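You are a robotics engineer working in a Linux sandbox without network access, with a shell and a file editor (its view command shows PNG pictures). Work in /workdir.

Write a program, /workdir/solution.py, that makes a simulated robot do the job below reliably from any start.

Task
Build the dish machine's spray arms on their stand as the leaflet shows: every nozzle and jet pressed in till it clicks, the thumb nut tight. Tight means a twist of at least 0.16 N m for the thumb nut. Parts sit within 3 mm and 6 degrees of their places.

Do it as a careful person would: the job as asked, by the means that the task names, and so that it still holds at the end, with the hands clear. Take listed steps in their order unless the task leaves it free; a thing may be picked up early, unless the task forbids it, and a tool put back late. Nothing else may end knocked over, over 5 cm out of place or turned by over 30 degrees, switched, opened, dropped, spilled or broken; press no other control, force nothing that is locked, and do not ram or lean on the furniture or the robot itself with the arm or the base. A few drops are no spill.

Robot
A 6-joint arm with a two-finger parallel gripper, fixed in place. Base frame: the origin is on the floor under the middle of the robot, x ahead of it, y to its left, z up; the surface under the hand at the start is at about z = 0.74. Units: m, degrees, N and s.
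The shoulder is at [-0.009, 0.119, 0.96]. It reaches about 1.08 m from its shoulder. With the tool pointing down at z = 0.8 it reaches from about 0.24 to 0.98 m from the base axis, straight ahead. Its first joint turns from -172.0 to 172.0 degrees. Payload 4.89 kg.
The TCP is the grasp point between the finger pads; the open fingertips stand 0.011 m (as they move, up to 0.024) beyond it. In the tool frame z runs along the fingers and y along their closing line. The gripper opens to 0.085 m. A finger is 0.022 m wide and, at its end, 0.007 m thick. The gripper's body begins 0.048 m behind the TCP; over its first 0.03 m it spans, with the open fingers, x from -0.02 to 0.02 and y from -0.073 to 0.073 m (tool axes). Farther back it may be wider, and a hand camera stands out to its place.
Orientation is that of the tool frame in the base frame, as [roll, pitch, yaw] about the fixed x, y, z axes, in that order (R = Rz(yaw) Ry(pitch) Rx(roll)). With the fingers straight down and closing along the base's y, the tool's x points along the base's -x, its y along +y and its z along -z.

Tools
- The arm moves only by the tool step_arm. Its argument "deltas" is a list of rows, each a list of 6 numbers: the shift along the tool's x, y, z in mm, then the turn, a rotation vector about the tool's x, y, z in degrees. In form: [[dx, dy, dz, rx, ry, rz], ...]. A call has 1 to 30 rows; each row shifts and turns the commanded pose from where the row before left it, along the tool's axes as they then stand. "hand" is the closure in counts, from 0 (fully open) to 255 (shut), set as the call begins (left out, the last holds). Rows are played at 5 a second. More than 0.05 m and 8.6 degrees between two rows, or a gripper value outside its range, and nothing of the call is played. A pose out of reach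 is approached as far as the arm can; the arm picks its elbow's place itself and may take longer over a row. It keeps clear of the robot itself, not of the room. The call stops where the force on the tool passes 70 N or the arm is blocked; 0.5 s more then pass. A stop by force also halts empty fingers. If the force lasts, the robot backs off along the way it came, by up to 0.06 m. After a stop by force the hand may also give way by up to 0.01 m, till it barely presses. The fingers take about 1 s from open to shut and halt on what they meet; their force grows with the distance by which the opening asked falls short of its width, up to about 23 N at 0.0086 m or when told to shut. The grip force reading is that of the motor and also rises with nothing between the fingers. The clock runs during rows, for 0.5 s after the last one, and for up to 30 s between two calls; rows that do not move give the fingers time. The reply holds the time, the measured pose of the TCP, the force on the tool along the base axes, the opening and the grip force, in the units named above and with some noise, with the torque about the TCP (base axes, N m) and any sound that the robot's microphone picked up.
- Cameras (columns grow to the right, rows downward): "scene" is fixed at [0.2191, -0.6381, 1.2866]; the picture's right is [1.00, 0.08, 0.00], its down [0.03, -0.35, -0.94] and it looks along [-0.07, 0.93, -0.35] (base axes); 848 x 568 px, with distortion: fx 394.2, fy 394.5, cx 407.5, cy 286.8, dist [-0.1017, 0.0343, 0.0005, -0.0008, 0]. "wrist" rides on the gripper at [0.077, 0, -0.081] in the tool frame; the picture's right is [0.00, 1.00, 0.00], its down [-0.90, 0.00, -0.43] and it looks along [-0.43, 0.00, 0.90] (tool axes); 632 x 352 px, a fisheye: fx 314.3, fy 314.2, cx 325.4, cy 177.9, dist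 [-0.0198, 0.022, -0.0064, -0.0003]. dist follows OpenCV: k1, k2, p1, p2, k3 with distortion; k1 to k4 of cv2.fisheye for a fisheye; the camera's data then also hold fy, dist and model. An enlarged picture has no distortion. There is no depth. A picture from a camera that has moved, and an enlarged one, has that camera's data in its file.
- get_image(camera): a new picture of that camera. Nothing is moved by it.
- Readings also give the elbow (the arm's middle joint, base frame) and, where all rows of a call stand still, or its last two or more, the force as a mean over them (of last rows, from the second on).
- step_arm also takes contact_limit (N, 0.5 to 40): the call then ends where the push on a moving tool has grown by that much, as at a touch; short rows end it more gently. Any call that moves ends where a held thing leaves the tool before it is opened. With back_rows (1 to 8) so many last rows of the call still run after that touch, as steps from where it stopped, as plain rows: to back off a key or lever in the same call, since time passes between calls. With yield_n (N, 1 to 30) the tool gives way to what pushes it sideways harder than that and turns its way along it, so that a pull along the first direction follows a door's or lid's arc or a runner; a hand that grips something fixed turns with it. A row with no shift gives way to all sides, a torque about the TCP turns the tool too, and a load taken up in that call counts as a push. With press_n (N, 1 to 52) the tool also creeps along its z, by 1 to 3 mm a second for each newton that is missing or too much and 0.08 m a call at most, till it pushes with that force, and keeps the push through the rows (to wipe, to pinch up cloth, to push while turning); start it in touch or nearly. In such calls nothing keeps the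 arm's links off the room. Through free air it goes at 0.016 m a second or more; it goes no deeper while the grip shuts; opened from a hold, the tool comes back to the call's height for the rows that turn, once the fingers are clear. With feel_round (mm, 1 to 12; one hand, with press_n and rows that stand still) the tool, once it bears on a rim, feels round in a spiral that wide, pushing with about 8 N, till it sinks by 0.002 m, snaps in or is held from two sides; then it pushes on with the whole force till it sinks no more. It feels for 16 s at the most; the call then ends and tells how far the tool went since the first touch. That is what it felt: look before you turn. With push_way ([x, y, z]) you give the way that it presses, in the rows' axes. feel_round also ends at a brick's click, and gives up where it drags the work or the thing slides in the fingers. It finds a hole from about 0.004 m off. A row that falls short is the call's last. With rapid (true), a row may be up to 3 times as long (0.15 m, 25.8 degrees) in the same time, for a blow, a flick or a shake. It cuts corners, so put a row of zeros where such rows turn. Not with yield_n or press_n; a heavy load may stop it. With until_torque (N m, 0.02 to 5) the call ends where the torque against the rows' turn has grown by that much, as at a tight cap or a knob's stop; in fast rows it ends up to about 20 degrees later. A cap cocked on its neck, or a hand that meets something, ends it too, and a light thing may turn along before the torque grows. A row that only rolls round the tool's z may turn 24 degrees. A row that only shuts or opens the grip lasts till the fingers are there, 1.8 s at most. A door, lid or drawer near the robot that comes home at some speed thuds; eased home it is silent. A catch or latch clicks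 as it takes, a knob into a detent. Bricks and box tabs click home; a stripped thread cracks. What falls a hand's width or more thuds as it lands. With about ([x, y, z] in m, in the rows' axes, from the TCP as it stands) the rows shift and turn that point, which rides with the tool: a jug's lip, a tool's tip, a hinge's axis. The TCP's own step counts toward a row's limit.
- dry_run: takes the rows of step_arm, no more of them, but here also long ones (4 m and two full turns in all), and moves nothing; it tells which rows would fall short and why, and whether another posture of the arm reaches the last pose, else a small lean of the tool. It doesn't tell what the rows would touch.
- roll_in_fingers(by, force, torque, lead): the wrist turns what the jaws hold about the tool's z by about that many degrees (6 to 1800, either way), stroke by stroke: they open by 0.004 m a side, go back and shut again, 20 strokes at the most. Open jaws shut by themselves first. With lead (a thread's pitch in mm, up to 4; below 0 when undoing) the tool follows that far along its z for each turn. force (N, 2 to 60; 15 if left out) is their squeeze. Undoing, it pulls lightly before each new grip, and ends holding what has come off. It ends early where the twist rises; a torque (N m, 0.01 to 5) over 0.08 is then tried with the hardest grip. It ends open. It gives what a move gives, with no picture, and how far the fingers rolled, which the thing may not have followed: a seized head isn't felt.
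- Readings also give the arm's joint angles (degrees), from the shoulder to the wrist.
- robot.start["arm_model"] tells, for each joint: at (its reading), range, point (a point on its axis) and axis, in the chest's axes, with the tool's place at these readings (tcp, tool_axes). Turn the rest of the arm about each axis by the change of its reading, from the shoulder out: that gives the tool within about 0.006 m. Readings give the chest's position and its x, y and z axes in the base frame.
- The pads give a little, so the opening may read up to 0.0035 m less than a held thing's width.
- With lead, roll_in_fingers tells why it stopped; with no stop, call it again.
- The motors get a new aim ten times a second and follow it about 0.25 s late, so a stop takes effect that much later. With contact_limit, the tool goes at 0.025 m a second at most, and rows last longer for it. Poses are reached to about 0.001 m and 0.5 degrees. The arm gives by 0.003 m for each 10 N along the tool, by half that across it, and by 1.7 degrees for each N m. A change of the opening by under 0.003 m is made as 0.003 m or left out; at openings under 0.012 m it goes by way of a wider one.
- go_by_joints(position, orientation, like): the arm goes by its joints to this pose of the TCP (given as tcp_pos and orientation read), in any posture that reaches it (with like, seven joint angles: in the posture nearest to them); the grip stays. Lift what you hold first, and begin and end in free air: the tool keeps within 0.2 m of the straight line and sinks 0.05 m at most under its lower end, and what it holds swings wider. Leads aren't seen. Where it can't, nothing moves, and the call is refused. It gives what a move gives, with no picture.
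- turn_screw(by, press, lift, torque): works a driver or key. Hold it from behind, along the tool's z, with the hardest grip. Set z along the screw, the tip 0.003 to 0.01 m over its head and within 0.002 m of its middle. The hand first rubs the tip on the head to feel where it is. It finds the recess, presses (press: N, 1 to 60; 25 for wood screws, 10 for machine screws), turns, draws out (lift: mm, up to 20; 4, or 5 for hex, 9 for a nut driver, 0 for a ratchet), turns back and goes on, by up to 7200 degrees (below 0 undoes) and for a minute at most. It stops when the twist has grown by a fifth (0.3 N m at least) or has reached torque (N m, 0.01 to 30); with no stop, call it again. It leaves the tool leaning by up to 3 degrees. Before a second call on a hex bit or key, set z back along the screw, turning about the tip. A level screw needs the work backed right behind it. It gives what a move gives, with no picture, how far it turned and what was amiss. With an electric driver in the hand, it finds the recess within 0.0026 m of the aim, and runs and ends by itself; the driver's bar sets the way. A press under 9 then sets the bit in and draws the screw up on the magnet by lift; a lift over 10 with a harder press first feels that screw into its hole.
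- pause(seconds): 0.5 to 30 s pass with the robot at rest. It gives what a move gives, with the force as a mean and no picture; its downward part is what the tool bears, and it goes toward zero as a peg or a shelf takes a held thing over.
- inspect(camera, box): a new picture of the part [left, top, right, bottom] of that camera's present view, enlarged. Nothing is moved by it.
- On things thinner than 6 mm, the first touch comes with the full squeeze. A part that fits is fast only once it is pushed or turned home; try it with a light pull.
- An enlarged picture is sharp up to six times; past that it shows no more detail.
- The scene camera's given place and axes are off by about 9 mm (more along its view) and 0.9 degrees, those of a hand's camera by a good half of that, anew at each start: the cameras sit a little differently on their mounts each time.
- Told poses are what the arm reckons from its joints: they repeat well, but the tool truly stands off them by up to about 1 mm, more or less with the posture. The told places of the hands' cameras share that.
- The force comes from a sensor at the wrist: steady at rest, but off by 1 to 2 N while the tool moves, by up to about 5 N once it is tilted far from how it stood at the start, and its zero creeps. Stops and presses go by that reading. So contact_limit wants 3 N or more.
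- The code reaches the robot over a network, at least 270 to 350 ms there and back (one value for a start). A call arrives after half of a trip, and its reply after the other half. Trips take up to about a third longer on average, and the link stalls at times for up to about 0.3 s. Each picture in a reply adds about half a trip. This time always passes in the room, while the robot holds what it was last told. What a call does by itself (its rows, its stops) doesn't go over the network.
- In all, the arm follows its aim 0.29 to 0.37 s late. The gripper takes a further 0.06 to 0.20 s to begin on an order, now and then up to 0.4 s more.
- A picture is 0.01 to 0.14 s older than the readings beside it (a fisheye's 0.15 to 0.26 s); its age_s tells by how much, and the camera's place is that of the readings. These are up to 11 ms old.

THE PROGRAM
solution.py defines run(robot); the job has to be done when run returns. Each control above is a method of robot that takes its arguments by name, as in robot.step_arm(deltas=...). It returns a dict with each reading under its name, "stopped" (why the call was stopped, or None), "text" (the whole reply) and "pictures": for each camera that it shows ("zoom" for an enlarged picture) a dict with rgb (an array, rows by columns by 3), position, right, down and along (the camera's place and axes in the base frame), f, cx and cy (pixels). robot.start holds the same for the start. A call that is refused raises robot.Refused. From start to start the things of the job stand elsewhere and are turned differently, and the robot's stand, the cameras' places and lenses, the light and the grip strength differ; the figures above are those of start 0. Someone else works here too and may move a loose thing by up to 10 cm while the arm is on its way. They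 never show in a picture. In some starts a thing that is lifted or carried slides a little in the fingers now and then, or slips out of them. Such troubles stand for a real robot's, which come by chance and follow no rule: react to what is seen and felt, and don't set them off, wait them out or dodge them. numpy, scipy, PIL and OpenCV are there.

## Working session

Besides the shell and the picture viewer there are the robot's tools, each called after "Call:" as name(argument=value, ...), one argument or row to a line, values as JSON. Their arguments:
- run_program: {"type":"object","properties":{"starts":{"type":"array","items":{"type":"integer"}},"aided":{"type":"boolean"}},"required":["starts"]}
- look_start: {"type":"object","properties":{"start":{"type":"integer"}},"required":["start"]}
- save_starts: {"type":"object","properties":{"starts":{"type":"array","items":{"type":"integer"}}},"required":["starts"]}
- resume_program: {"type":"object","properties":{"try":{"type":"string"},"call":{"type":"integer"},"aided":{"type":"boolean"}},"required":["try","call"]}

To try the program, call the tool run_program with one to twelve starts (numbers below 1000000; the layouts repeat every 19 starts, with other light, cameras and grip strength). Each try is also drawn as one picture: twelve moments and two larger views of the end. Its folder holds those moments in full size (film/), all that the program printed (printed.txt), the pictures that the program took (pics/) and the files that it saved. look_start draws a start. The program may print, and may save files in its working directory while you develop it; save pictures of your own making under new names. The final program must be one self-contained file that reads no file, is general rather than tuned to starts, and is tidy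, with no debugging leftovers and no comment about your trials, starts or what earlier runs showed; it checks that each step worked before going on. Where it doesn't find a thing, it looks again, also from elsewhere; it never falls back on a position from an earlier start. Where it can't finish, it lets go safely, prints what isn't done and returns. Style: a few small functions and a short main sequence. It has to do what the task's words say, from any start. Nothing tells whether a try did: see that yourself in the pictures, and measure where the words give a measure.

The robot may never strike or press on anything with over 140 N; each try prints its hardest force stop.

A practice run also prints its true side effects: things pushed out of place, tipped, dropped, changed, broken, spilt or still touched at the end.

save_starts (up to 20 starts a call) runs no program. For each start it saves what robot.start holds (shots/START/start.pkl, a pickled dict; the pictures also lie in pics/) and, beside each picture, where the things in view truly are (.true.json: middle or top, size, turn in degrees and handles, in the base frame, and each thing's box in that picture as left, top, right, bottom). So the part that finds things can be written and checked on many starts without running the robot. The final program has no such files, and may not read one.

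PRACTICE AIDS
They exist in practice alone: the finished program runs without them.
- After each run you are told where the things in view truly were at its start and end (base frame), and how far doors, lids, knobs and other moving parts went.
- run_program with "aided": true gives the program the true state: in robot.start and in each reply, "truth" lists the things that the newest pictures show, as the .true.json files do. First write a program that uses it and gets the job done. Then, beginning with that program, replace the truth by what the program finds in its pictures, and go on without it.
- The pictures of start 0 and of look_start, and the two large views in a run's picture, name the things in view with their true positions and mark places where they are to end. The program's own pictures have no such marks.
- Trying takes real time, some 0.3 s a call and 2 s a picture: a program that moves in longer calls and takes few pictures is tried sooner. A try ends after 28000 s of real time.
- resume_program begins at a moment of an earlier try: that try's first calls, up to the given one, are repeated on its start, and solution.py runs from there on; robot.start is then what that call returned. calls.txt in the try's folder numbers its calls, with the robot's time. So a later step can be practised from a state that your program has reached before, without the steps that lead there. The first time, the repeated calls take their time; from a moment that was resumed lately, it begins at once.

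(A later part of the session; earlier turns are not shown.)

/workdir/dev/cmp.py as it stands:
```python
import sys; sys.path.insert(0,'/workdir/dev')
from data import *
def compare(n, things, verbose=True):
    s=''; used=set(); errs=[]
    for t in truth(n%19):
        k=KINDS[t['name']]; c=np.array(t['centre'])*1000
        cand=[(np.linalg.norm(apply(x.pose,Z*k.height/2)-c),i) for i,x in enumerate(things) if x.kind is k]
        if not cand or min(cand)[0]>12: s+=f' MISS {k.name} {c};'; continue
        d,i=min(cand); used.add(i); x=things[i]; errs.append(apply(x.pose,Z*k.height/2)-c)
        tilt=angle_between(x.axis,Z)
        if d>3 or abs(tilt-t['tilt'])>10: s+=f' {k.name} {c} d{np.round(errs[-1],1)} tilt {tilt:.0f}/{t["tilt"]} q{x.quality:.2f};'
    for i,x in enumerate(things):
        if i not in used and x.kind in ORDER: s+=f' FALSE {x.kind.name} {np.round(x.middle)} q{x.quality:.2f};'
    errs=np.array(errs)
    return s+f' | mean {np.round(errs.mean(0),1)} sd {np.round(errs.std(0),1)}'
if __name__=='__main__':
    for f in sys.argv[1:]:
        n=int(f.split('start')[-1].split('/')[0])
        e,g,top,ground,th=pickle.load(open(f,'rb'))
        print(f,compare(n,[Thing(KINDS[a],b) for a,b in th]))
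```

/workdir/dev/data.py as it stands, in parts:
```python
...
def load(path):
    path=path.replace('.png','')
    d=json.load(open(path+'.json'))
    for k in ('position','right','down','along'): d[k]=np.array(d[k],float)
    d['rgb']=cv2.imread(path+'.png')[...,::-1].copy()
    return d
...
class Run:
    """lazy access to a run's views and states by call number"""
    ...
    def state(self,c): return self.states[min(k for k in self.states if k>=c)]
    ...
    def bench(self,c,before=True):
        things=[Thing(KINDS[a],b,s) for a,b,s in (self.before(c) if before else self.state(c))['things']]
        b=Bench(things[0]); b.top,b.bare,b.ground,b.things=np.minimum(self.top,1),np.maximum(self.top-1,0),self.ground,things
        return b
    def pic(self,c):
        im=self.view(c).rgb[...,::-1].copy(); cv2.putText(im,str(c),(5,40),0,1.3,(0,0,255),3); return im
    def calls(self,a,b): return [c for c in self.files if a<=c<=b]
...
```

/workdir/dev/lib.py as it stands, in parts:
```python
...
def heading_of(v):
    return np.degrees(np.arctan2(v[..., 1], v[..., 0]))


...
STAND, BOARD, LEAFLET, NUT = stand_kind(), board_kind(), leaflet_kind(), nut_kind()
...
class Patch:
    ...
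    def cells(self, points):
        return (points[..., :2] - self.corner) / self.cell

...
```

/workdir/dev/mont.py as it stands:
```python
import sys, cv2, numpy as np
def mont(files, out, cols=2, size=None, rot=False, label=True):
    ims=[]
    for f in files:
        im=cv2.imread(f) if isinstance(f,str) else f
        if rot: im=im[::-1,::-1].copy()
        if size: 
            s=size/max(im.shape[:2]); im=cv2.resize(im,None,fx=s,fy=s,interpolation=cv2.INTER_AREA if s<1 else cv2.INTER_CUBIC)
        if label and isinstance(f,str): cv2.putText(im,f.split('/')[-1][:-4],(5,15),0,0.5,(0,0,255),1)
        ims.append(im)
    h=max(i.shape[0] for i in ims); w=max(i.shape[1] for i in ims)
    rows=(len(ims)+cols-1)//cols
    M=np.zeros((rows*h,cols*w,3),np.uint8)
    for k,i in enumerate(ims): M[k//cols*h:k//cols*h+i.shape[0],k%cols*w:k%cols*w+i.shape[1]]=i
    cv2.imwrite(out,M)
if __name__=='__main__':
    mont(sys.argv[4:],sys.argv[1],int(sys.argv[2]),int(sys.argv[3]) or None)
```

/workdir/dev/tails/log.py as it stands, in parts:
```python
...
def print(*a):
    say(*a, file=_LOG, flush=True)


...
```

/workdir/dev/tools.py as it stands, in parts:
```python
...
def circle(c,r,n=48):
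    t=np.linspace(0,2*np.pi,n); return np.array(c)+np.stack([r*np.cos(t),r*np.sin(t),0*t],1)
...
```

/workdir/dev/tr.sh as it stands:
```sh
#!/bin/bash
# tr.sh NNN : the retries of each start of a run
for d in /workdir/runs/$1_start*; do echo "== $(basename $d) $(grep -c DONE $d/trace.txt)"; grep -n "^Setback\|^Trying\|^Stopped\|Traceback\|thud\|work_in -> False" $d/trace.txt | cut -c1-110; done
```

Call:
run_program(
  starts=[1,3,5,6,9,10,13,16],
)

```text
start 1: the program ran to its end; ended at 2043 s after 694 calls; force stops 0; side effects: none; picture: runs/036_start1/film.png
truly, at the start (base frame, m): wash arm middle [0.481, 0.458, 0.751], turned 158.0 degrees; rinse arm middle [0.294, 0.664, 0.748], turned -138.0 degrees; thrust bearing middle [0.717, 0.273, 0.745], turned -102.0 degrees; spacer sleeve middle [0.972, 0.05, 0.757], turned -133.0 degrees; top washer middle [0.59, 0.191, 0.744], turned -7.0 degrees; wash nozzle middle [0.784, -0.011, 0.758], turned 39.0 degrees; wash nozzle middle [1.004, 0.084, 0.75], turned -74.0 degrees; wash nozzle middle [0.603, 0.274, 0.758], turned -165.0 degrees; wash nozzle middle [0.644, 0.107, 0.75], turned 75.0 degrees; wash nozzle middle [0.627, -0.042, 0.75], turned -174.0 degrees; wash nozzle middle [0.79, -0.121, 0.75], turned 69.0 degrees; rinse jet middle [0.704, -0.068, 0.748], turned 173.0 degrees; rinse jet middle [0.745, -0.095, 0.748], turned 154.0 degrees; rinse jet middle [0.653, 0.149, 0.748], turned 161.0 degrees; rinse jet middle [0.717, 0.132, 0.748], turned 70.0 degrees; thumb nut middle [0.569, 0.074, 0.749], turned -7.0 degrees
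truly, at the end (base frame, m): wash arm middle [0.58, 0.298, 0.781], turned 135.0 degrees; rinse arm middle [0.581, 0.297, 0.834], turned -135.0 degrees; thrust bearing middle [0.58, 0.297, 0.765], turned -59.0 degrees; spacer sleeve middle [0.58, 0.297, 0.809], turned -137.0 degrees; top washer middle [0.58, 0.297, 0.847], turned -79.0 degrees; wash nozzle middle [0.513, 0.365, 0.795], turned 60.0 degrees; wash nozzle middle [0.679, 0.199, 0.795], turned -29.0 degrees; wash nozzle middle [0.615, 0.262, 0.795], turned 14.0 degrees; wash nozzle middle [0.544, 0.333, 0.795], turned 90.0 degrees; wash nozzle middle [0.481, 0.397, 0.795], turned -120.0 degrees; wash nozzle middle [0.647, 0.231, 0.795], turned -12.0 degrees; rinse jet middle [0.513, 0.229, 0.846], turned 148.0 degrees; rinse jet middle [0.648, 0.365, 0.846], turned 1.0 degrees; rinse jet middle [0.543, 0.259, 0.846], turned 151.0 degrees; rinse jet middle [0.619, 0.335, 0.846], turned 17.0 degrees; thumb nut middle [0.58, 0.297, 0.861], turned -13.0 degrees
put thumb nut at stand [-119.1  -12.3    6. ] base [672.4 221.  746.9]
put spacer sleeve at stand [-335.5   19.3    8.1] base [802.7  45.4 748.9]
put thrust bearing at stand [41.  16.6  8. ] base [539.1 314.1 748.9]
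put top washer at stand [24.7 73.4  6. ] base [510.2 262.5 746.9]
put wash nozzle at stand [100.7  22.9   6. ] base [492.4 352.  746.9]
put rinse jet at stand [-69.9  -7.7   6. ] base [634.4 252.7 746.9]
done 16 troubles 0 | The spray arms are built.

start 3: the program ran to its end; ended at 2776 s after 1043 calls; force stops 0; side effects: none; picture: runs/036_start3/film.png
truly, at the start (base frame, m): wash arm middle [0.173, 0.616, 0.751], turned 61.0 degrees; rinse arm middle [0.253, 0.418, 0.748], turned -117.0 degrees; thrust bearing middle [0.367, 0.158, 0.745], turned 7.0 degrees; spacer sleeve middle [0.493, 0.0, 0.753], turned -51.0 degrees; top washer middle [0.539, 0.287, 0.744], turned 0.0 degrees; wash nozzle middle [0.804, 0.153, 0.75], turned -1.0 degrees; wash nozzle middle [0.651, 0.259, 0.75], turned 169.0 degrees; wash nozzle middle [0.453, -0.003, 0.75], turned 155.0 degrees; wash nozzle middle [0.76, 0.095, 0.758], turned -161.0 degrees; wash nozzle middle [0.467, 0.057, 0.75], turned 179.0 degrees; wash nozzle middle [0.769, 0.219, 0.75], turned -87.0 degrees; rinse jet middle [0.701, -0.045, 0.748], turned 38.0 degrees; rinse jet middle [0.804, 0.045, 0.748], turned 170.0 degrees; rinse jet middle [0.556, 0.047, 0.756], turned -122.0 degrees; rinse jet middle [0.492, 0.1, 0.748], turned -64.0 degrees; thumb nut middle [0.573, -0.081, 0.749], turned 114.0 degrees
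truly, at the end (base frame, m): wash arm middle [0.439, 0.297, 0.782], turned 135.0 degrees; rinse arm middle [0.253, 0.418, 0.748], turned -117.0 degrees; thrust bearing middle [0.438, 0.298, 0.765], turned 42.0 degrees; spacer sleeve middle [0.36, 0.358, 0.759], turned 31.0 degrees; top washer middle [0.446, 0.473, 0.744], turned 83.0 degrees; wash nozzle middle [0.506, 0.229, 0.796], turned 11.0 degrees; wash nozzle middle [0.404, 0.332, 0.796], turned -179.0 degrees; wash nozzle middle [0.538, 0.197, 0.796], turned -164.0 degrees; wash nozzle middle [0.341, 0.396, 0.797], turned 165.0 degrees; wash nozzle middle [0.372, 0.364, 0.796], turned 87.0 degrees; wash nozzle middle [0.474, 0.261, 0.796], turned -2.0 degrees; rinse jet middle [0.688, 0.061, 0.757], turned 170.0 degrees; rinse jet middle [0.804, 0.045, 0.748], turned 170.0 degrees; rinse jet middle [0.557, 0.047, 0.756], turned -122.0 degrees; rinse jet middle [0.492, 0.1, 0.748], turned -64.0 degrees; thumb nut middle [0.735, -0.126, 0.749], turned 130.0 degrees
put thumb nut at stand [-275.3  -37.6   17. ] base [660.5 128.8 758.1]
put spacer sleeve at stand [100.9  11.8   6. ] base [359.9 360.4 747.1]
put thrust bearing at stand [-18.3 -52.3   8. ] base [489.4 321.2 749.1]
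put top washer at stand [-76.5  22.    6. ] base [477.8 227.5 747.1]
put wash nozzle at stand [-252.6  148.4    8. ] base [512.6  13.6 749.1]
put rinse jet at stand [-346.4  -10.3    8. ] base [691.3  59.2 749.1]
done 8 troubles 4 | Stopped, as the spacer sleeve could not be fitted. Not done: spacer sleeve, rinse arm, rinse jet, top washer, thumb nut.

start 5: the program ran to its end; ended at 3336 s after 1259 calls; force stops 0; side effects: none; picture: runs/036_start5/film.png
truly, at the start (base frame, m): wash arm middle [0.482, 0.457, 0.751], turned 46.0 degrees; rinse arm middle [0.307, 0.493, 0.748], turned -101.0 degrees; thrust bearing middle [0.87, -0.108, 0.745], turned 145.0 degrees; spacer sleeve middle [0.768, 0.3, 0.757], turned 154.0 degrees; top washer middle [1.017, 0.026, 0.744], turned -27.0 degrees; wash nozzle middle [0.607, 0.23, 0.758], turned 150.0 degrees; wash nozzle middle [0.68, 0.151, 0.75], turned 134.0 degrees; wash nozzle middle [0.704, 0.221, 0.75], turned 153.0 degrees; wash nozzle middle [0.624, 0.289, 0.758], turned -44.0 degrees; wash nozzle middle [0.786, 0.146, 0.75], turned 142.0 degrees; wash nozzle middle [0.718, -0.068, 0.75], turned -146.0 degrees; rinse jet middle [0.692, 0.098, 0.748], turned 67.0 degrees; rinse jet middle [0.714, 0.065, 0.748], turned 135.0 degrees; rinse jet middle [0.783, -0.08, 0.756], turned -45.0 degrees; rinse jet middle [0.75, -0.11, 0.748], turned -103.0 degrees; thumb nut middle [0.848, 0.237, 0.749], turned 134.0 degrees
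truly, at the end (base frame, m): wash arm middle [0.615, 0.262, 0.781], turned 135.0 degrees; rinse arm middle [0.614, 0.262, 0.834], turned -135.0 degrees; thrust bearing middle [0.615, 0.262, 0.765], turned -143.0 degrees; spacer sleeve middle [0.615, 0.262, 0.809], turned -45.0 degrees; top washer middle [0.615, 0.262, 0.847], turned -7.0 degrees; wash nozzle middle [0.682, 0.194, 0.795], turned -29.0 degrees; wash nozzle middle [0.549, 0.329, 0.795], turned 58.0 degrees; wash nozzle middle [0.517, 0.361, 0.795], turned 46.0 degrees; wash nozzle middle [0.58, 0.297, 0.795], turned -125.0 degrees; wash nozzle middle [0.651, 0.226, 0.796], turned -13.0 degrees; wash nozzle middle [0.714, 0.162, 0.795], turned 104.0 degrees; rinse jet middle [0.576, 0.224, 0.846], turned -45.0 degrees; rinse jet middle [0.653, 0.3, 0.846], turned 74.0 degrees; rinse jet middle [0.547, 0.194, 0.846], turned -46.0 degrees; rinse jet middle [0.682, 0.33, 0.846], turned -31.0 degrees; thumb nut middle [0.986, 0.065, 0.754], turned -118.0 degrees
put thumb nut at stand [-394.7 -121.4    8.1] base [979.5  69.1 749.1]
put spacer sleeve at stand [-401.6  -38.4    8.1] base [925.7   5.5 749.1]
put thrust bearing at stand [124.8  10.7   6. ] base [518.6 342.7 747.1]
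put top washer at stand [-326.    58.5   12. ] base [803.8  -9.7 753.1]
put wash nozzle at stand [23.4 57.9  6. ] base [557.  237.6 747.1]
put rinse jet at stand [-399.7  150.4    8.1] base [ 791.  -126.8  749.1]
done 15 troubles 5 | Stopped, as the thumb nut could not be fitted. Not done: thumb nut.

start 6: the program ran to its end; ended at 1986 s after 669 calls; force stops 5, the hardest at 79 N; side effects: none; picture: runs/036_start6/film.png
truly, at the start (base frame, m): wash arm middle [0.562, 0.218, 0.751], turned -63.0 degrees; rinse arm middle [0.583, -0.015, 0.748], turned -178.0 degrees; thrust bearing middle [0.742, -0.25, 0.745], turned 7.0 degrees; spacer sleeve middle [0.536, -0.389, 0.757], turned -150.0 degrees; top washer middle [0.595, -0.321, 0.75], turned -86.0 degrees; wash nozzle middle [0.607, -0.149, 0.75], turned -96.0 degrees; wash nozzle middle [0.532, -0.514, 0.758], turned 68.0 degrees; wash nozzle middle [0.506, -0.621, 0.75], turned -123.0 degrees; wash nozzle middle [0.662, -0.24, 0.75], turned -3.0 degrees; wash nozzle middle [0.703, -0.639, 0.75], turned 20.0 degrees; wash nozzle middle [0.503, -0.237, 0.75], turned -44.0 degrees; rinse jet middle [0.598, -0.545, 0.756], turned 63.0 degrees; rinse jet middle [0.461, -0.236, 0.748], turned 113.0 degrees; rinse jet middle [0.773, -0.454, 0.748], turned -58.0 degrees; rinse jet middle [0.385, -0.592, 0.748], turned 68.0 degrees; thumb nut middle [0.646, -0.654, 0.749], turned -90.0 degrees
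truly, at the end (base frame, m): wash arm middle [0.569, -0.201, 0.781], turned -90.0 degrees; rinse arm middle [0.569, -0.2, 0.834], turned 180.0 degrees; spacer sleeve middle [0.57, -0.2, 0.809], turned -137.0 degrees; top washer middle [0.57, -0.2, 0.847], turned 62.0 degrees; wash nozzle middle [0.57, -0.151, 0.795], turned 30.0 degrees; wash nozzle middle [0.57, -0.106, 0.795], turned 16.0 degrees; wash nozzle middle [0.57, -0.061, 0.795], turned -16.0 degrees; wash nozzle middle [0.569, -0.341, 0.795], turned 18.0 degrees; wash nozzle middle [0.569, -0.251, 0.795], turned -43.0 degrees; wash nozzle middle [0.569, -0.296, 0.795], turned 121.0 degrees; rinse jet middle [0.665, -0.2, 0.846], turned -15.0 degrees; rinse jet middle [0.515, -0.199, 0.846], turned 123.0 degrees; rinse jet middle [0.473, -0.199, 0.846], turned -73.0 degrees; rinse jet middle [0.623, -0.2, 0.846], turned -75.0 degrees; thumb nut middle [0.57, -0.2, 0.861], turned -56.0 degrees
put spacer sleeve at stand [-232.5 -108.     8.1] base [ 676.6 -433.1  748.6]
put thrust bearing at stand [12.6 65.6  6. ] base [ 504.  -187.4  746.5]
put top washer at stand [-19.4 -34.9   8. ] base [ 604.3 -219.8  748.5]
put wash nozzle at stand [-339.5 -141.    17. ] base [ 709.3 -540.2  757.4]
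put rinse jet at stand [55.7 32.7 -0. ] base [ 536.9 -144.4  740.5]
done 16 troubles 1 | The spray arms are built.

start 9: the program ran to its end; ended at 2413 s after 862 calls; force stops 0; side effects: none; picture: runs/036_start9/film.png
truly, at the start (base frame, m): wash arm middle [0.438, 0.364, 0.751], turned 68.0 degrees; rinse arm middle [0.367, 0.538, 0.748], turned -140.0 degrees; thrust bearing middle [0.956, 0.087, 0.745], turned -150.0 degrees; spacer sleeve middle [0.602, 0.065, 0.757], turned 65.0 degrees; top washer middle [0.695, 0.24, 0.744], turned 156.0 degrees; wash nozzle middle [0.714, 0.323, 0.75], turned 20.0 degrees; wash nozzle middle [0.778, -0.167, 0.75], turned -26.0 degrees; wash nozzle middle [0.657, -0.102, 0.75], turned 165.0 degrees; wash nozzle middle [0.622, 0.13, 0.75], turned -148.0 degrees; wash nozzle middle [0.569, -0.046, 0.75], turned -55.0 degrees; wash nozzle middle [0.978, -0.012, 0.75], turned 76.0 degrees; rinse jet middle [0.71, 0.205, 0.748], turned 178.0 degrees; rinse jet middle [0.774, -0.031, 0.756], turned -37.0 degrees; rinse jet middle [0.948, -0.04, 0.748], turned 128.0 degrees; rinse jet middle [0.569, 0.201, 0.756], turned 175.0 degrees; thumb nut middle [0.434, 0.131, 0.749], turned 166.0 degrees
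truly, at the end (base frame, m): wash arm middle [0.58, 0.227, 0.781], turned 135.0 degrees; rinse arm middle [0.579, 0.227, 0.834], turned -135.0 degrees; spacer sleeve middle [0.58, 0.227, 0.809], turned 9.0 degrees; top washer middle [0.579, 0.227, 0.847], turned -174.0 degrees; wash nozzle middle [0.481, 0.325, 0.795], turned 51.0 degrees; wash nozzle middle [0.648, 0.16, 0.795], turned -151.0 degrees; wash nozzle middle [0.68, 0.128, 0.795], turned 162.0 degrees; wash nozzle middle [0.616, 0.191, 0.795], turned -109.0 degrees; wash nozzle middle [0.545, 0.262, 0.796], turned 163.0 degrees; wash nozzle middle [0.513, 0.294, 0.796], turned 88.0 degrees; rinse jet middle [0.511, 0.159, 0.846], turned -47.0 degrees; rinse jet middle [0.541, 0.188, 0.846], turned 45.0 degrees; rinse jet middle [0.647, 0.295, 0.846], turned -41.0 degrees; rinse jet middle [0.617, 0.265, 0.846], turned 178.0 degrees; thumb nut middle [0.58, 0.226, 0.861], turned -150.0 degrees
put thumb nut at stand [90.7 -2.6  6. ] base [517.9 292.4 746.8]
put spacer sleeve at stand [-100.3  -33.7    6. ] base [675.2 179.7 746.8]
put thrust bearing at stand [35.6 26.3  8. ] base [536.5 233.1 748.8]
put top washer at stand [-239.6  150.9    8.1] base [643.5 -49.4 748.8]
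put wash nozzle at stand [-16.7  68.1   6. ] base [544.1 166.6 746.8]
done 16 troubles 3 | The spray arms are built.

start 10: the program ran to its end; ended at 2965 s after 1241 calls; force stops 0; side effects: none; picture: runs/036_start10/film.png
truly, at the start (base frame, m): wash arm middle [0.796, -0.244, 0.751], turned 137.0 degrees; rinse arm middle [0.569, -0.238, 0.748], turned -175.0 degrees; thrust bearing middle [0.536, -0.58, 0.745], turned -66.0 degrees; spacer sleeve middle [0.34, -0.384, 0.757], turned -58.0 degrees; top washer middle [0.359, -0.466, 0.744], turned 71.0 degrees; wash nozzle middle [0.282, -0.767, 0.75], turned -106.0 degrees; wash nozzle middle [0.389, -0.547, 0.75], turned 24.0 degrees; wash nozzle middle [0.428, -0.403, 0.75], turned -30.0 degrees; wash nozzle middle [0.371, -0.785, 0.75], turned -75.0 degrees; wash nozzle middle [0.2, -0.458, 0.75], turned 11.0 degrees; wash nozzle middle [0.303, -0.64, 0.758], turned -80.0 degrees; rinse jet middle [0.242, -0.697, 0.748], turned 180.0 degrees; rinse jet middle [0.26, -0.487, 0.756], turned -127.0 degrees; rinse jet middle [0.143, -0.589, 0.748], turned -167.0 degrees; rinse jet middle [0.192, -0.631, 0.748], turned -135.0 degrees; thumb nut middle [0.282, -0.849, 0.749], turned -105.0 degrees
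truly, at the end (base frame, m): wash arm middle [0.544, -0.404, 0.781], turned -135.0 degrees; rinse arm middle [0.545, -0.403, 0.834], turned -45.0 degrees; spacer sleeve middle [0.545, -0.403, 0.809], turned -48.0 degrees; top washer middle [0.545, -0.403, 0.847], turned 130.0 degrees; wash nozzle middle [0.509, -0.439, 0.796], turned -107.0 degrees; wash nozzle middle [0.643, -0.305, 0.796], turned -75.0 degrees; wash nozzle middle [0.612, -0.337, 0.796], turned 150.0 degrees; wash nozzle middle [0.446, -0.503, 0.795], turned 110.0 degrees; wash nozzle middle [0.477, -0.471, 0.795], turned 160.0 degrees; wash nozzle middle [0.58, -0.368, 0.796], turned 106.0 degrees; rinse jet middle [0.477, -0.336, 0.846], turned -163.0 degrees; rinse jet middle [0.583, -0.441, 0.846], turned -119.0 degrees; rinse jet middle [0.506, -0.365, 0.846], turned -131.0 degrees; rinse jet middle [0.613, -0.471, 0.846], turned -164.0 degrees; thumb nut middle [0.544, -0.403, 0.861], turned -42.0 degrees
put thumb nut at stand [-108.8   -8.3    6. ] base [ 476.1 -486.4  747.5]
put spacer sleeve at stand [-384.8  -28.3    8. ] base [ 295.5 -696.1  749.5]
put thrust bearing at stand [-273.3  -87.8   17. ] base [ 416.4 -659.1  758.4]
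put top washer at stand [49.8 15.9  8. ] base [ 570.8 -357.   749.5]
put wash nozzle at stand [  0.6 -62.8   6. ] base [ 591.9 -447.3  747.5]
done 16 troubles 9 | The spray arms are built.

start 13: the program ran to its end; ended at 2237 s after 803 calls; force stops 0; side effects: none; picture: runs/036_start13/film.png
truly, at the start (base frame, m): wash arm middle [0.286, 0.346, 0.751], turned -129.0 degrees; rinse arm middle [0.111, 0.453, 0.748], turned -97.0 degrees; thrust bearing middle [0.626, 0.201, 0.745], turned 10.0 degrees; spacer sleeve middle [0.784, -0.112, 0.757], turned 145.0 degrees; top washer middle [0.435, 0.01, 0.744], turned -149.0 degrees; wash nozzle middle [0.512, 0.15, 0.756], turned 67.0 degrees; wash nozzle middle [0.517, 0.041, 0.75], turned -7.0 degrees; wash nozzle middle [0.517, -0.123, 0.75], turned 124.0 degrees; wash nozzle middle [0.711, -0.164, 0.75], turned 28.0 degrees; wash nozzle middle [0.855, -0.056, 0.75], turned 177.0 degrees; wash nozzle middle [0.727, 0.158, 0.75], turned 60.0 degrees; rinse jet middle [0.502, -0.001, 0.748], turned -43.0 degrees; rinse jet middle [0.546, -0.016, 0.75], turned 135.0 degrees; rinse jet middle [0.708, 0.214, 0.748], turned -66.0 degrees; rinse jet middle [0.453, 0.073, 0.748], turned 22.0 degrees; thumb nut middle [0.902, 0.045, 0.749], turned 104.0 degrees
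truly, at the end (base frame, m): wash arm middle [0.473, 0.191, 0.781], turned -45.0 degrees; rinse arm middle [0.474, 0.192, 0.834], turned -135.0 degrees; spacer sleeve middle [0.473, 0.191, 0.809], turned 134.0 degrees; top washer middle [0.474, 0.191, 0.847], turned 160.0 degrees; wash nozzle middle [0.437, 0.226, 0.796], turned 79.0 degrees; wash nozzle middle [0.374, 0.29, 0.795], turned 33.0 degrees; wash nozzle middle [0.54, 0.124, 0.795], turned 120.0 degrees; wash nozzle middle [0.508, 0.156, 0.795], turned 2.0 degrees; wash nozzle middle [0.572, 0.092, 0.796], turned -90.0 degrees; wash nozzle middle [0.406, 0.258, 0.795], turned 61.0 degrees; rinse jet middle [0.406, 0.124, 0.846], turned -60.0 degrees; rinse jet middle [0.542, 0.26, 0.846], turned -31.0 degrees; rinse jet middle [0.512, 0.23, 0.846], turned -104.0 degrees; rinse jet middle [0.436, 0.153, 0.846], turned -85.0 degrees; thumb nut middle [0.474, 0.191, 0.861], turned -165.0 degrees; spray arm leaflet middle [0.733, 0.421, 0.873], turned -47.0 degrees
put thumb nut at stand [55.1  0.6  8. ] base [434.9 229.3 748.9]
put spacer sleeve at stand [-121.7  -18.6    6. ] base [573.3 117.7 746.9]
put thrust bearing at stand [ 4.1 88.2  6. ] base [408.9 131.2 746.9]
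put top washer at stand [-303.   -61.1   17. ] base [731.5  19.4 757.9]
put wash nozzle at stand [-272.6  -13.2    8.1] base [676.2   7.2 749. ]
put rinse jet at stand [-90.1  26.5   6. ] base [519.1 108.2 746.9]
done 16 troubles 4 | The spray arms are built.

start 16: the program ran to its end; ended at 1961 s after 684 calls; force stops 0; side effects: none; picture: runs/036_start16/film.png
truly, at the start (base frame, m): wash arm middle [0.272, 0.63, 0.751], turned 109.0 degrees; rinse arm middle [0.092, 0.609, 0.748], turned -55.0 degrees; thrust bearing middle [0.716, -0.05, 0.745], turned -98.0 degrees; spacer sleeve middle [0.439, 0.207, 0.757], turned 91.0 degrees; top washer middle [0.651, 0.262, 0.744], turned 22.0 degrees; wash nozzle middle [0.593, 0.365, 0.75], turned 93.0 degrees; wash nozzle middle [0.583, 0.212, 0.75], turned -149.0 degrees; wash nozzle middle [0.542, 0.2, 0.756], turned 49.0 degrees; wash nozzle middle [0.703, 0.236, 0.75], turned 160.0 degrees; wash nozzle middle [0.799, 0.038, 0.75], turned -42.0 degrees; wash nozzle middle [0.715, 0.284, 0.75], turned -114.0 degrees; rinse jet middle [0.482, 0.048, 0.748], turned 162.0 degrees; rinse jet middle [0.424, 0.041, 0.748], turned 88.0 degrees; rinse jet middle [0.666, -0.089, 0.748], turned 105.0 degrees; rinse jet middle [0.502, -0.063, 0.748], turned -61.0 degrees; thumb nut middle [0.476, -0.018, 0.749], turned -117.0 degrees
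truly, at the end (base frame, m): wash arm middle [0.438, 0.298, 0.781], turned 135.0 degrees; rinse arm middle [0.439, 0.297, 0.834], turned 45.0 degrees; spacer sleeve middle [0.439, 0.297, 0.809], turned 31.0 degrees; top washer middle [0.439, 0.297, 0.847], turned 31.0 degrees; wash nozzle middle [0.473, 0.262, 0.795], turned 0.0 degrees; wash nozzle middle [0.505, 0.231, 0.795], turned -58.0 degrees; wash nozzle middle [0.402, 0.333, 0.795], turned 101.0 degrees; wash nozzle middle [0.339, 0.396, 0.795], turned -143.0 degrees; wash nozzle middle [0.371, 0.365, 0.795], turned 58.0 degrees; wash nozzle middle [0.537, 0.199, 0.795], turned -51.0 degrees; rinse jet middle [0.507, 0.365, 0.846], turned 28.0 degrees; rinse jet middle [0.477, 0.335, 0.846], turned 90.0 degrees; rinse jet middle [0.371, 0.229, 0.846], turned -24.0 degrees; rinse jet middle [0.401, 0.259, 0.846], turned -34.0 degrees; thumb nut middle [0.438, 0.297, 0.861], turned -116.0 degrees
put thumb nut at stand [132.7  32.7   6. ] base [321.3 368.6 747.6]
put spacer sleeve at stand [  0.6 -43.5   8. ] base [468.7 329.5 749.6]
put thrust bearing at stand [-75.6 -17.    6. ] base [504.1 257.1 747.6]
put top washer at stand [-107.1   32.9    6. ] base [491.4 199.4 747.6]
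put rinse jet at stand [-26.5 -79.8  -0. ] base [513.6 336.2 741.6]
done 16 troubles 0 | The spray arms are built.
```

```bash
cd /workdir && dev/tr.sh 036; echo; grep -n "stop stop\|stop .*force\|SCRAMBLED" runs/036_start6/trace.txt | cut -c1-260; sed -n 1,40p runs/036_start6/trace.txt | cut -c1-220
```

```text
== 036_start1 16
== 036_start10 16
41:Setback: the fingers met something over the wash nozzle.
66:Setback: the thrust bearing is no longer there.
68:Setback: the thrust bearing is no longer there.
70:Setback: the thrust bearing is no longer there.
73:Setback: the thrust bearing is no longer there.
75:Setback: the thrust bearing is no longer there.
93:[402] work_in -> False lean 45T off [ 0.2  0.1 89.4] enough 5.0 F [-6.8 -3.7  1.4]
95:Setback: the thrust bearing cannot be put down the way it is held.
115:[490] work_in -> False lean 51T off [-0.3  0.3 85.9] enough 5.0 F [-3.1 -2.5  0.5]
117:Setback: the thrust bearing cannot be put down the way it is held.
204:[741] work_in -> False lean 60T off [2.3 0.9 8. ] enough 4.9 F [-0.1 -1.2  0.3]
234:Setback: the arm was stopped in row 15: the held thing left the tool; the commanded pose is now the measur
306:[1013] work_in -> False lean 67T off [-0.1  1.9  7.4] enough 5.2 F [0.1 2.  0.2]
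321:[1053] work_in -> False lean 67T off [-0.5  1.7  7.4] enough 5.2 F [ 0.2  1.8 -0.2]
== 036_start13 16
178:Setback: no clear way is within reach.
182:Setback: no clear way is within reach.
187:Setback: no clear way is within reach.
275:Setback: the arm was stopped in row 7: the held thing left the tool; the commanded pose is now the measure
== 036_start16 16
== 036_start3 8
175:Setback: no loose spacer sleeve was found.
179:Setback: no loose spacer sleeve was found.
181:Setback: the spacer sleeve is no longer there.
188:Setback: no loose spacer sleeve was found.
189:Stopped, as the spacer sleeve could not be fitted. Not done: spacer sleeve, rinse arm, rinse jet, top wash
== 036_start5 15
180:[667] work_in -> False lean 45U off [-0.5 -0.8 57.4] enough 5.0 F [-0.6  3.6  0.2]
194:[722] work_in -> False lean 45U off [-0.4  2.  43.3] enough 5.0 F [-3.6 12.8  1.7]
208:[766] work_in -> False lean 45U off [ 0.2 -0.3 56. ] enough 5.0 F [-2.8  3.6  0.5]
209:Setback: the spacer sleeve would not go in.
229:Setback: the rinse jet is not where it was.
302:Setback: no loose thumb nut was found.
306:Setback: no loose thumb nut was found.
310:Setback: no loose thumb nut was found.
311:Stopped, as the thumb nut could not be fitted. Not done: thumb nut.
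== 036_start6 16
5:Setback: the thumb nut is not where it was.
== 036_start9 16
38:     text: joints allow a turn about the tool's z of: [220.0, -120.0] | heard: thud | stopped in row 7: the
39:Setback: the arm was stopped in row 7: the held thing left the tool; the commanded pose is now the measured
55:     text: joints allow a turn about the tool's z of: [60.0, -280.0] | heard: thud | stopped in row 8: the 
56:Setback: the arm was stopped in row 8: the held thing left the tool; the commanded pose is now the measured
87:     text: joints allow a turn about the tool's z of: [280.0, -60.0] | heard: thud
228:Setback: the rinse jet is no longer there.
288:[843] work_in -> False lean 0U off [-0.3 -1.1 15.2] enough 12.5 F [0.4 2.5 3. ]

36:[143] SCRAMBLED
38:  [193] step_arm n15 {'hand': 0} pos [ 940.4 -222.4  892.9] F [-5.3  2.4  7.3] T [-0.11, -0.19, -0.1] w 83.6 stop stopped in row 9: the force on the tool passed its limit at 79 N (the readings are from after the stop); the commanded pose is now the measured
39:  [194] step_arm n9 {'hand': 0} pos [ 950.7 -231.1  899.6] F [-6.5  4.4  6.2] T [-0.1, -0.32, -0.08] w 83.2 stop stopped in row 5: the force on the tool passed its limit at 70 N (the readings are from after the stop); the commanded pose is now the measured 
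40:  [196] step_arm n3 {} pos [952.8  43.6 893.3] F [-18.5   0.5   7.5] T [-0.12, -0.22, -0.42] w 81.6 stop stopped in row 3: the force on the tool passed its limit at 77 N (the readings are from after the stop); the commanded pose is now the measured one
41:  [197] step_arm n11 {'hand': 0} pos [947.4  56.  897. ] F [-7.2  4.7  5.6] T [-0.1, -0.15, -0.12] w 83.2 stop stopped in row 9: the force on the tool passed its limit at 70 N (the readings are from after the stop); the commanded pose is now the measured on
42:  [198] step_arm n23 {'hand': 0} pos [988.9 118.5 931.9] F [-8.4 -5.6  5.9] T [0.2, 0.0, -0.04] w 82.4 stop stopped in row 18: the force on the tool passed its limit at 70 N (the readings are from after the stop); the commanded pose is now the measured one
[17] sweep 
[51] survey -> stand [ 569.5 -200.2  740.5] cam [ 2.3 -0.3 -1. ] [ 0.4 -0.3  0.6] counts [1, 1, 1, 1, 6, 1, 1, 4, 1, 1] cpu 44
[55] examine -> thumb nut [ 644.7 -654.1  749.3] tilt 1 q0.98
[55] take lean 1T cost 0.0 room 10 cover 15.5
Setback: the thumb nut is not where it was.
[62] examine -> spacer sleeve [ 535.4 -389.6  757.3] tilt 1 q0.81
[62] take lean 29T cost 0.1 room 10 cover 15.5
[64] measure_again -> spacer sleeve [ 535.4 -389.5  757.5] tilt 0 q0.81
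[70] measure_in_hand -> mid [-0.   0.5 22.6] slant 30.2 skew -0.3 q0.99 w25.6
[74] lay_down -> [ 676.6 -433.1  765.6]
[74] PUT spacer sleeve at stand [-232.5 -108.     8.1] base [ 676.6 -433.1  748.6]
[78] examine -> thrust bearing [ 741.2 -250.4  745. ] tilt 2 q0.89
[78] take lean 43T cost 3.7 room 10 cover 7.0
[80] measure_again -> thrust bearing [ 741.  -250.   745.7] tilt 2 q0.89
[87] measure_in_hand -> mid [-9.4  0.4 18.9] slant 45.1 skew 0.1 q0.96 w33.5
[91] lay_down -> [ 504.  -187.4  751.5]
[91] PUT thrust bearing at stand [12.6 65.6  6. ] base [ 504.  -187.4  746.5]
[95] examine -> top washer [ 594.1 -321.9  750.4] tilt 20 q0.86
[95] take lean 29T cost 13.7 room 6 cover 5.0
[98] measure_again -> top washer [ 594.1 -321.7  749.4] tilt 19 q0.86
[104] measure_in_hand -> mid [-3.   0.5 21.6] slant 44.8 skew -0.3 q0.98 w29.6
[109] lay_down -> [ 604.3 -219.8  753. ]
[109] PUT top washer at stand [-19.4 -34.9   8. ] base [ 604.3 -219.8  748.5]
[113] examine -> wash nozzle [ 606.6 -147.   750.7] tilt 91 q0.94
[113] take lean 1T cost 0.4 room 10 cover 12.0
[116] measure_again -> wash nozzle [ 606.5 -147.   750.8] tilt 90 q0.94
[122] measure_in_hand -> mid [ 3.   0.5 20.7] slant -90.1 skew -0.3 q0.87 w20.0
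[126] lay_down -> [ 709.3 -540.2  767.4]
[126] PUT wash nozzle at stand [-339.5 -141.    17. ] base [ 709.3 -540.2  757.4]
[130] examine -> rinse jet [ 383.1 -593.2  748.9] tilt 91 q0.98
[130] take lean 9U cost 0.7 room 10 cover 10.5
[132] measure_again -> rinse jet [ 383.2 -593.1  748. ] tilt 92 q0.98
[138] measure_in_hand -> mid [-4.7  0.4 18.5] slant 82.4 skew -0.1 q1.00 w15.9
[142] lay_down -> [ 536.9 -144.4  748.5]
[142] PUT rinse jet at stand [55.7 32.7 -0. ] base [ 536.9 -144.4  740.5]
[143] SCRAMBLED
[160] sweep 
  [193] step_arm n15 {'hand': 0} pos [ 940.4 -222.4  892.9] F [-5.3  2.4  7.3] T [-0.11, -0.19, -0.1] w 83.6 stop stopped in row 9: the force on the tool passed its limit at 79 N (the readings are from after the stop); t
  [194] step_arm n9 {'hand': 0} pos [ 950.7 -231.1  899.6] F [-6.5  4.4  6.2] T [-0.1, -0.32, -0.08] w 83.2 stop stopped in row 5: the force on the tool passed its limit at 70 N (the readings are from after the stop); th
  [196] step_arm n3 {} pos [952.8  43.6 893.3] F [-18.5   0.5   7.5] T [-0.12, -0.22, -0.42] w 81.6 stop stopped in row 3: the force on the tool passed its limit at 77 N (the readings are from after the stop); the comman
```

```bash
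cd /workdir && sed -n 43,50p runs/036_start6/trace.txt | cut -c1-220; cat > dev/v6.py <<'EOF'
from data import *
r=Run('036_start6')
for c in (177,190,192,193,195,196,197,198,200,204):
    s=r.state(c); print(c,s['aim'][:3,3],[(a,np.round(b[:3,3])) for a,b,_ in s['things'] if b[0,3]>800 or a in('leaflet','thumb nut')])
b=r.bench(193)
im=np.dstack([(b.ground-b.level).clip(0,255),b.top*120,b.bare*100]).astype(np.uint8)
for t in b.things:
    for sld in t.solids: cv2.polylines(im,[cv2.convexHull(b.patch.cells(sld).astype(np.int32))],True,(255,255,255),1)
for p in ((940,-222),(952,43),(989,118)): cv2.circle(im,tuple(b.patch.cells(np.array(p,float)).astype(int)),3,(0,0,255),-1)
cs=r.calls(160,204); print(cs)
mont([cv2.resize(im,(632,632))]+[r.pic(c) for c in cs[:10]]+[r.pic(c) for c in r.calls(190,204)],'/workdir/v/s6.png',5,380)
EOF
cd dev && python3 v6.py
```

```text
[198] survey -> stand [ 569.5 -200.3  740.4] cam [ 2.2 -0.3 -1.1] [ 0.4 -0.2  0.5] counts [1, 1, 1, 1, 6, 1, 1, 4, 1, 1] cpu 108
[202] examine -> wash nozzle [ 504.7 -235.8  750.6] tilt 93 q0.89
[202] set_aside wash nozzle
[202] take lean 8U cost 9.3 room 13 ROUGH cover 12.0
[205] measure_again -> wash nozzle [ 504.5 -235.7  751.1] tilt 92 q0.89
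[214] lay_down -> [ 673.5 -336.3  750.4]
[218] examine -> rinse jet [ 536.8 -144.2  749.5] tilt 100 q0.96
[218] set_aside rinse jet
177 [ 536.3 -144.5  885.6] [('leaflet', array([1182., -648.,  740.])), ('thumb nut', array([ 575., -655.,  740.])), ('rinse jet', array([1134., -226.,  751.])), ('thumb nut', array([876., -83., 741.])), ('spacer sleeve', array([1061.,  119.,  753.]))]
190 [ 465.1 -318.6  877. ] [('leaflet', array([1182., -648.,  740.])), ('thumb nut', array([ 575., -654.,  740.])), ('rinse jet', array([1134., -226.,  751.])), ('thumb nut', array([876., -83., 741.])), ('spacer sleeve', array([1061.,  119.,  753.]))]
192 [ 867.2 -162.8  877.9] [('leaflet', array([1182., -648.,  740.])), ('thumb nut', array([ 575., -654.,  740.])), ('rinse jet', array([1134., -226.,  751.])), ('spacer sleeve', array([1061.,  119.,  753.]))]
193 [ 940.4 -222.4  892.9] [('leaflet', array([1182., -648.,  740.])), ('thumb nut', array([ 575., -654.,  740.])), ('rinse jet', array([1134., -226.,  751.])), ('spacer sleeve', array([1061.,  119.,  753.]))]
195 [955.7  49.6 894.3] [('leaflet', array([1182., -648.,  740.])), ('thumb nut', array([ 575., -654.,  740.])), ('spacer sleeve', array([1061.,  119.,  753.]))]
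196 [952.8  43.6 893.3] [('leaflet', array([1182., -648.,  740.])), ('thumb nut', array([ 575., -654.,  740.])), ('spacer sleeve', array([1061.,  119.,  753.]))]
197 [947.4  56.  897. ] [('leaflet', array([1182., -648.,  740.])), ('thumb nut', array([ 575., -654.,  740.])), ('spacer sleeve', array([1061.,  119.,  753.]))]
198 [988.9 118.5 931.9] [('leaflet', array([1182., -648.,  740.])), ('thumb nut', array([ 575., -654.,  740.]))]
200 [ 514.5 -211.2  903. ] [('leaflet', array([1182., -648.,  740.])), ('thumb nut', array([ 575., -654.,  740.]))]
204 [ 503.3 -240.5  874.8] [('leaflet', array([1182., -648.,  740.])), ('thumb nut', array([ 575., -654.,  740.]))]
[163, 164, 166, 167, 169, 170, 172, 173, 175, 176, 178, 180, 182, 184, 186, 188, 190, 192, 200, 202]
```

View /workdir/v/s6.png

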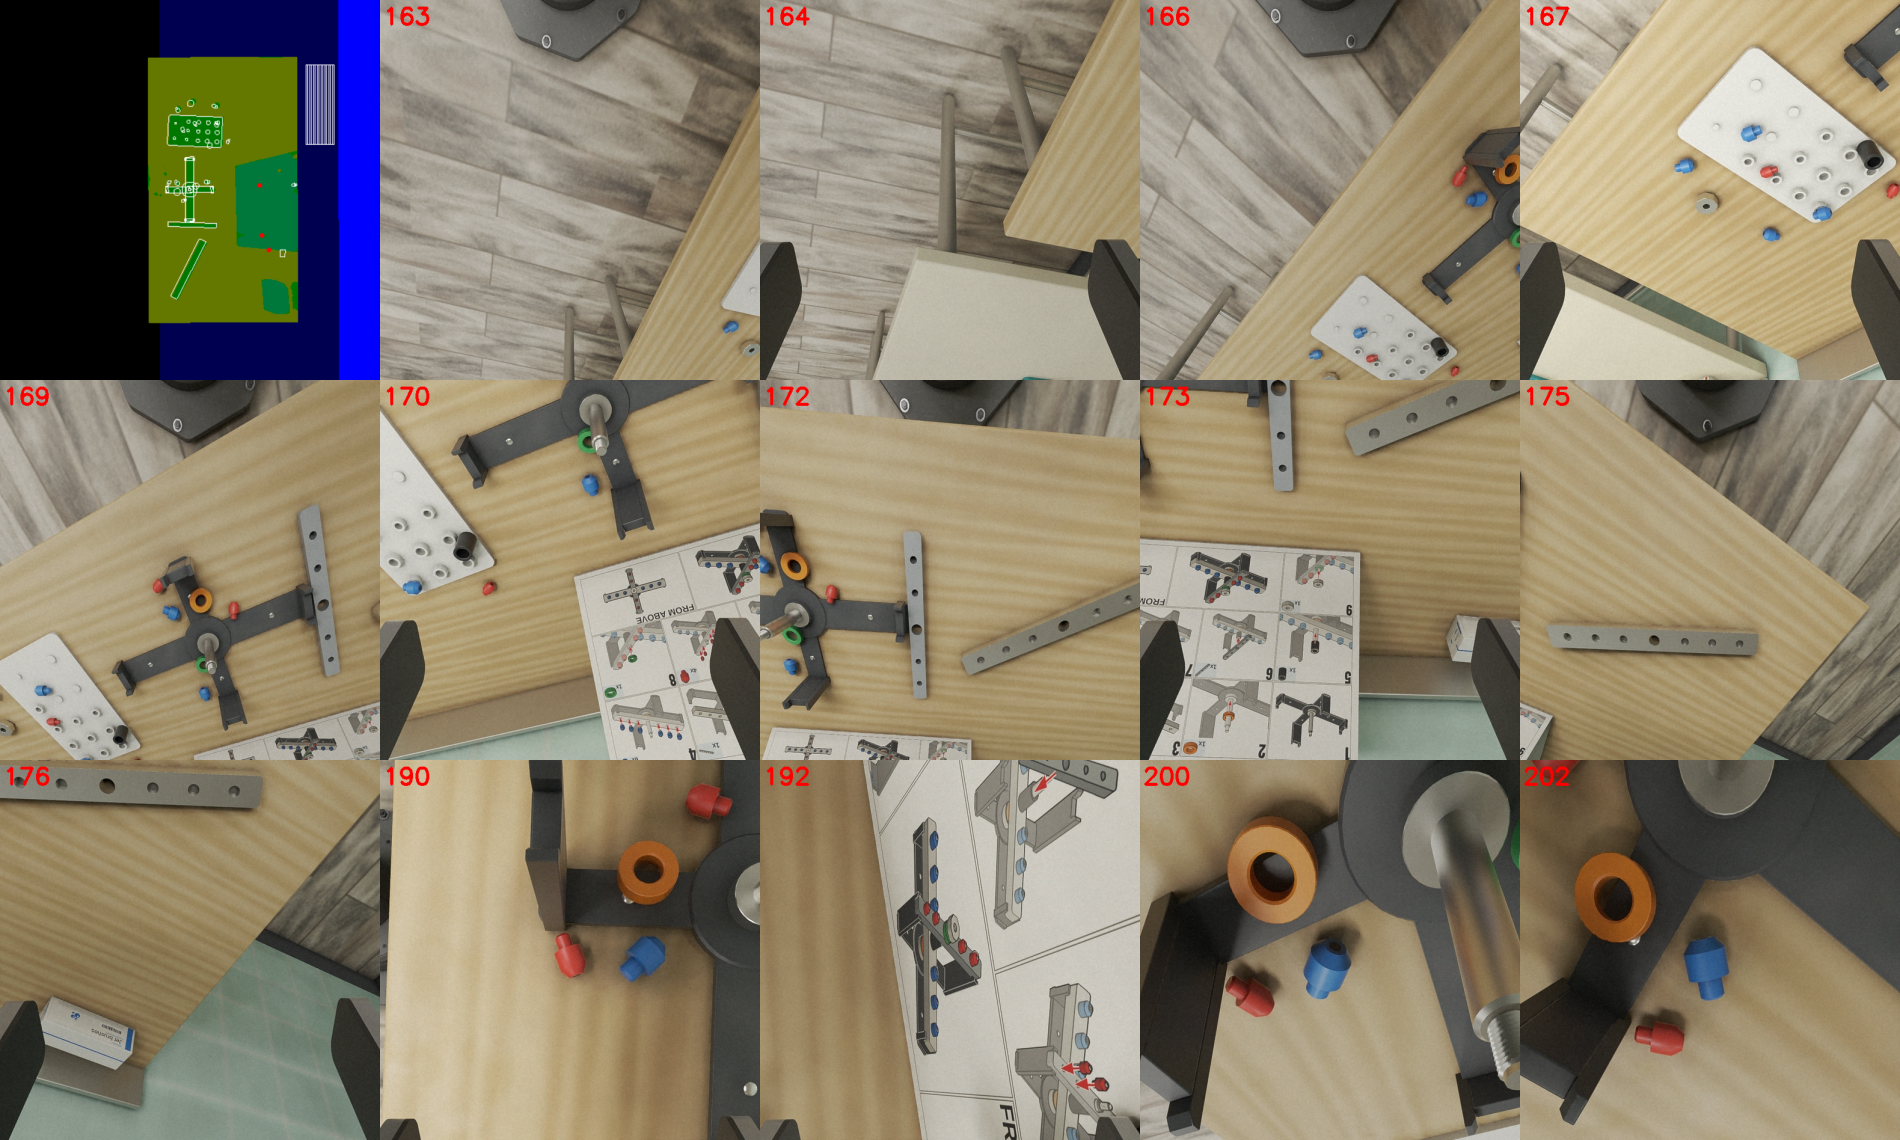

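```bash
cd /workdir/dev && cat > t_leaf.py <<'EOF'
from data import *
for f in sorted(glob.glob('/workdir/runs/0[23][0-9]_start*/bench.pkl')):
    try: e,g,top,ground,th=pickle.load(open(f,'rb'))
    except Exception: continue
    run=f.split('/')[-2]
    if int(run[:3])<26: continue
    st=[b for a,b in th if a=='stand'][0]; L=[b for a,b in th if a=='leaflet']
    back=st[:3,1]*np.sign(st[:3,1]@st[:3,3]); side=np.cross(Z,back)
    n=int(run.split('start')[1])%19
    if L: d=L[0][:3,3]-st[:3,3]; print(n,run,f'back {d@back:.0f} side {d@side:.0f} turn {(heading_of(L[0][:3,0])-heading_of(back)+180)%360-180:.0f}')
    else: print(n,run,'NO LEAFLET')
EOF
python3 t_leaf.py | sort -n | awk '{k=$1; a[k]=a[k]" | "$4","$6","$8} END{for(k=0;k<19;k++) print k, a[k]}'; cat t_survey.py | head -60
```

```text
0  | 276,8,-3 | 278,9,-4 | 277,10,-3 | 277,9,-3
1  | 204,49,10 | 204,49,10 | 204,49,10 | 203,49,10 | 203,50,10 | 204,50,10
2  | 269,62,-6 | 268,62,-6 | 270,62,-6 | 269,62,-6 | 269,62,-6
3  | 260,29,-3 | 260,28,-3 | 259,29,-3 | 259,29,-3 | 259,28,-3 | 260,28,-3
4  | 272,77,-3 | 272,77,-3 | 271,77,-3 | 271,77,-3
5  | 269,-76,2 | 268,-77,2 | 267,-85,2 | 268,-95,2
6  | 243,88,-2 | 242,88,-2 | 242,87,-1 | 242,87,-1 | 242,87,-1 | 613,-447,-0
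7  | 234,67,-1 | 234,67,-1 | 235,67,-1
8  | 274,1,1 | 273,1,1 | 274,1,1
9  | 215,-17,-3 | 215,-17,-3 | 214,-16,-3 | 214,-16,-3 | 214,-17,-3
10  | 206,-90,-8 | 206,-90,-8 | 207,-91,-7 | 206,-90,-8 | 207,-90,-8 | 207,-90,-8
11  | 234,1,-11
12  | 260,-70,7 | 258,-62,7 | 258,-62,7
13  | 252,-18,-2 | 252,-18,-2 | 252,-18,-2
14  | 199,-26,2 | 199,-35,2 | 200,-30,2 | 200,-28,2
15  | 278,-17,5 | 278,-18,4
16  | 258,-68,1 | 257,-74,2 | 259,-68,2 | 259,-67,2
17  | 264,-57,-0 | 264,-56,-1
18  | 206,44,15 | 207,37,15
import sys; sys.path.insert(0,'/workdir/dev')
from data import *
from cmp import compare
import time
def dataset(n):
    folder=glob.glob(f'/workdir/runs/02[34]_start{n}')[0]
    vs,th=run_pics(folder)
    sweep_at=int(re.search(r'\[(\d+)\] sweep',open(folder+'/printed.txt').read()).group(1))
    calls=sorted(vs)
    cal=[vs[c] for c in calls if c<=sweep_at][-6:]
    rest=[vs[c] for c in calls if c>sweep_at]
    high=[v for v in rest if abs(v.tool[2,3]-1140)<3]
    close=[v for v in rest if v not in high]
    return th,cal,high,close
def replay(n,log=False):
    th,cal,high,close=dataset(n)
    b=Bench(th[0]); b.things[1:]=[Thing(SPINDLE,th[0].pose)]
    b.chart(cal+high)
    for v in cal+high: 
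        b.update(v)
    far=compare(n,b.things)
    for v in close: b.update(v)
    return b,far,compare(n,b.things)
if __name__=='__main__':
    from multiprocessing import Pool
    def one(n):
        t=time.process_time(); b,far,near=replay(n)
        return f'{n} far:{far.split("|")[0]}\n   near:{near} cpu {time.process_time()-t:.0f}'
    with Pool(2) as p:
        for s in p.imap(one,[int(a) for a in sys.argv[1:]] or range(19,38)): print(s,flush=True)
```

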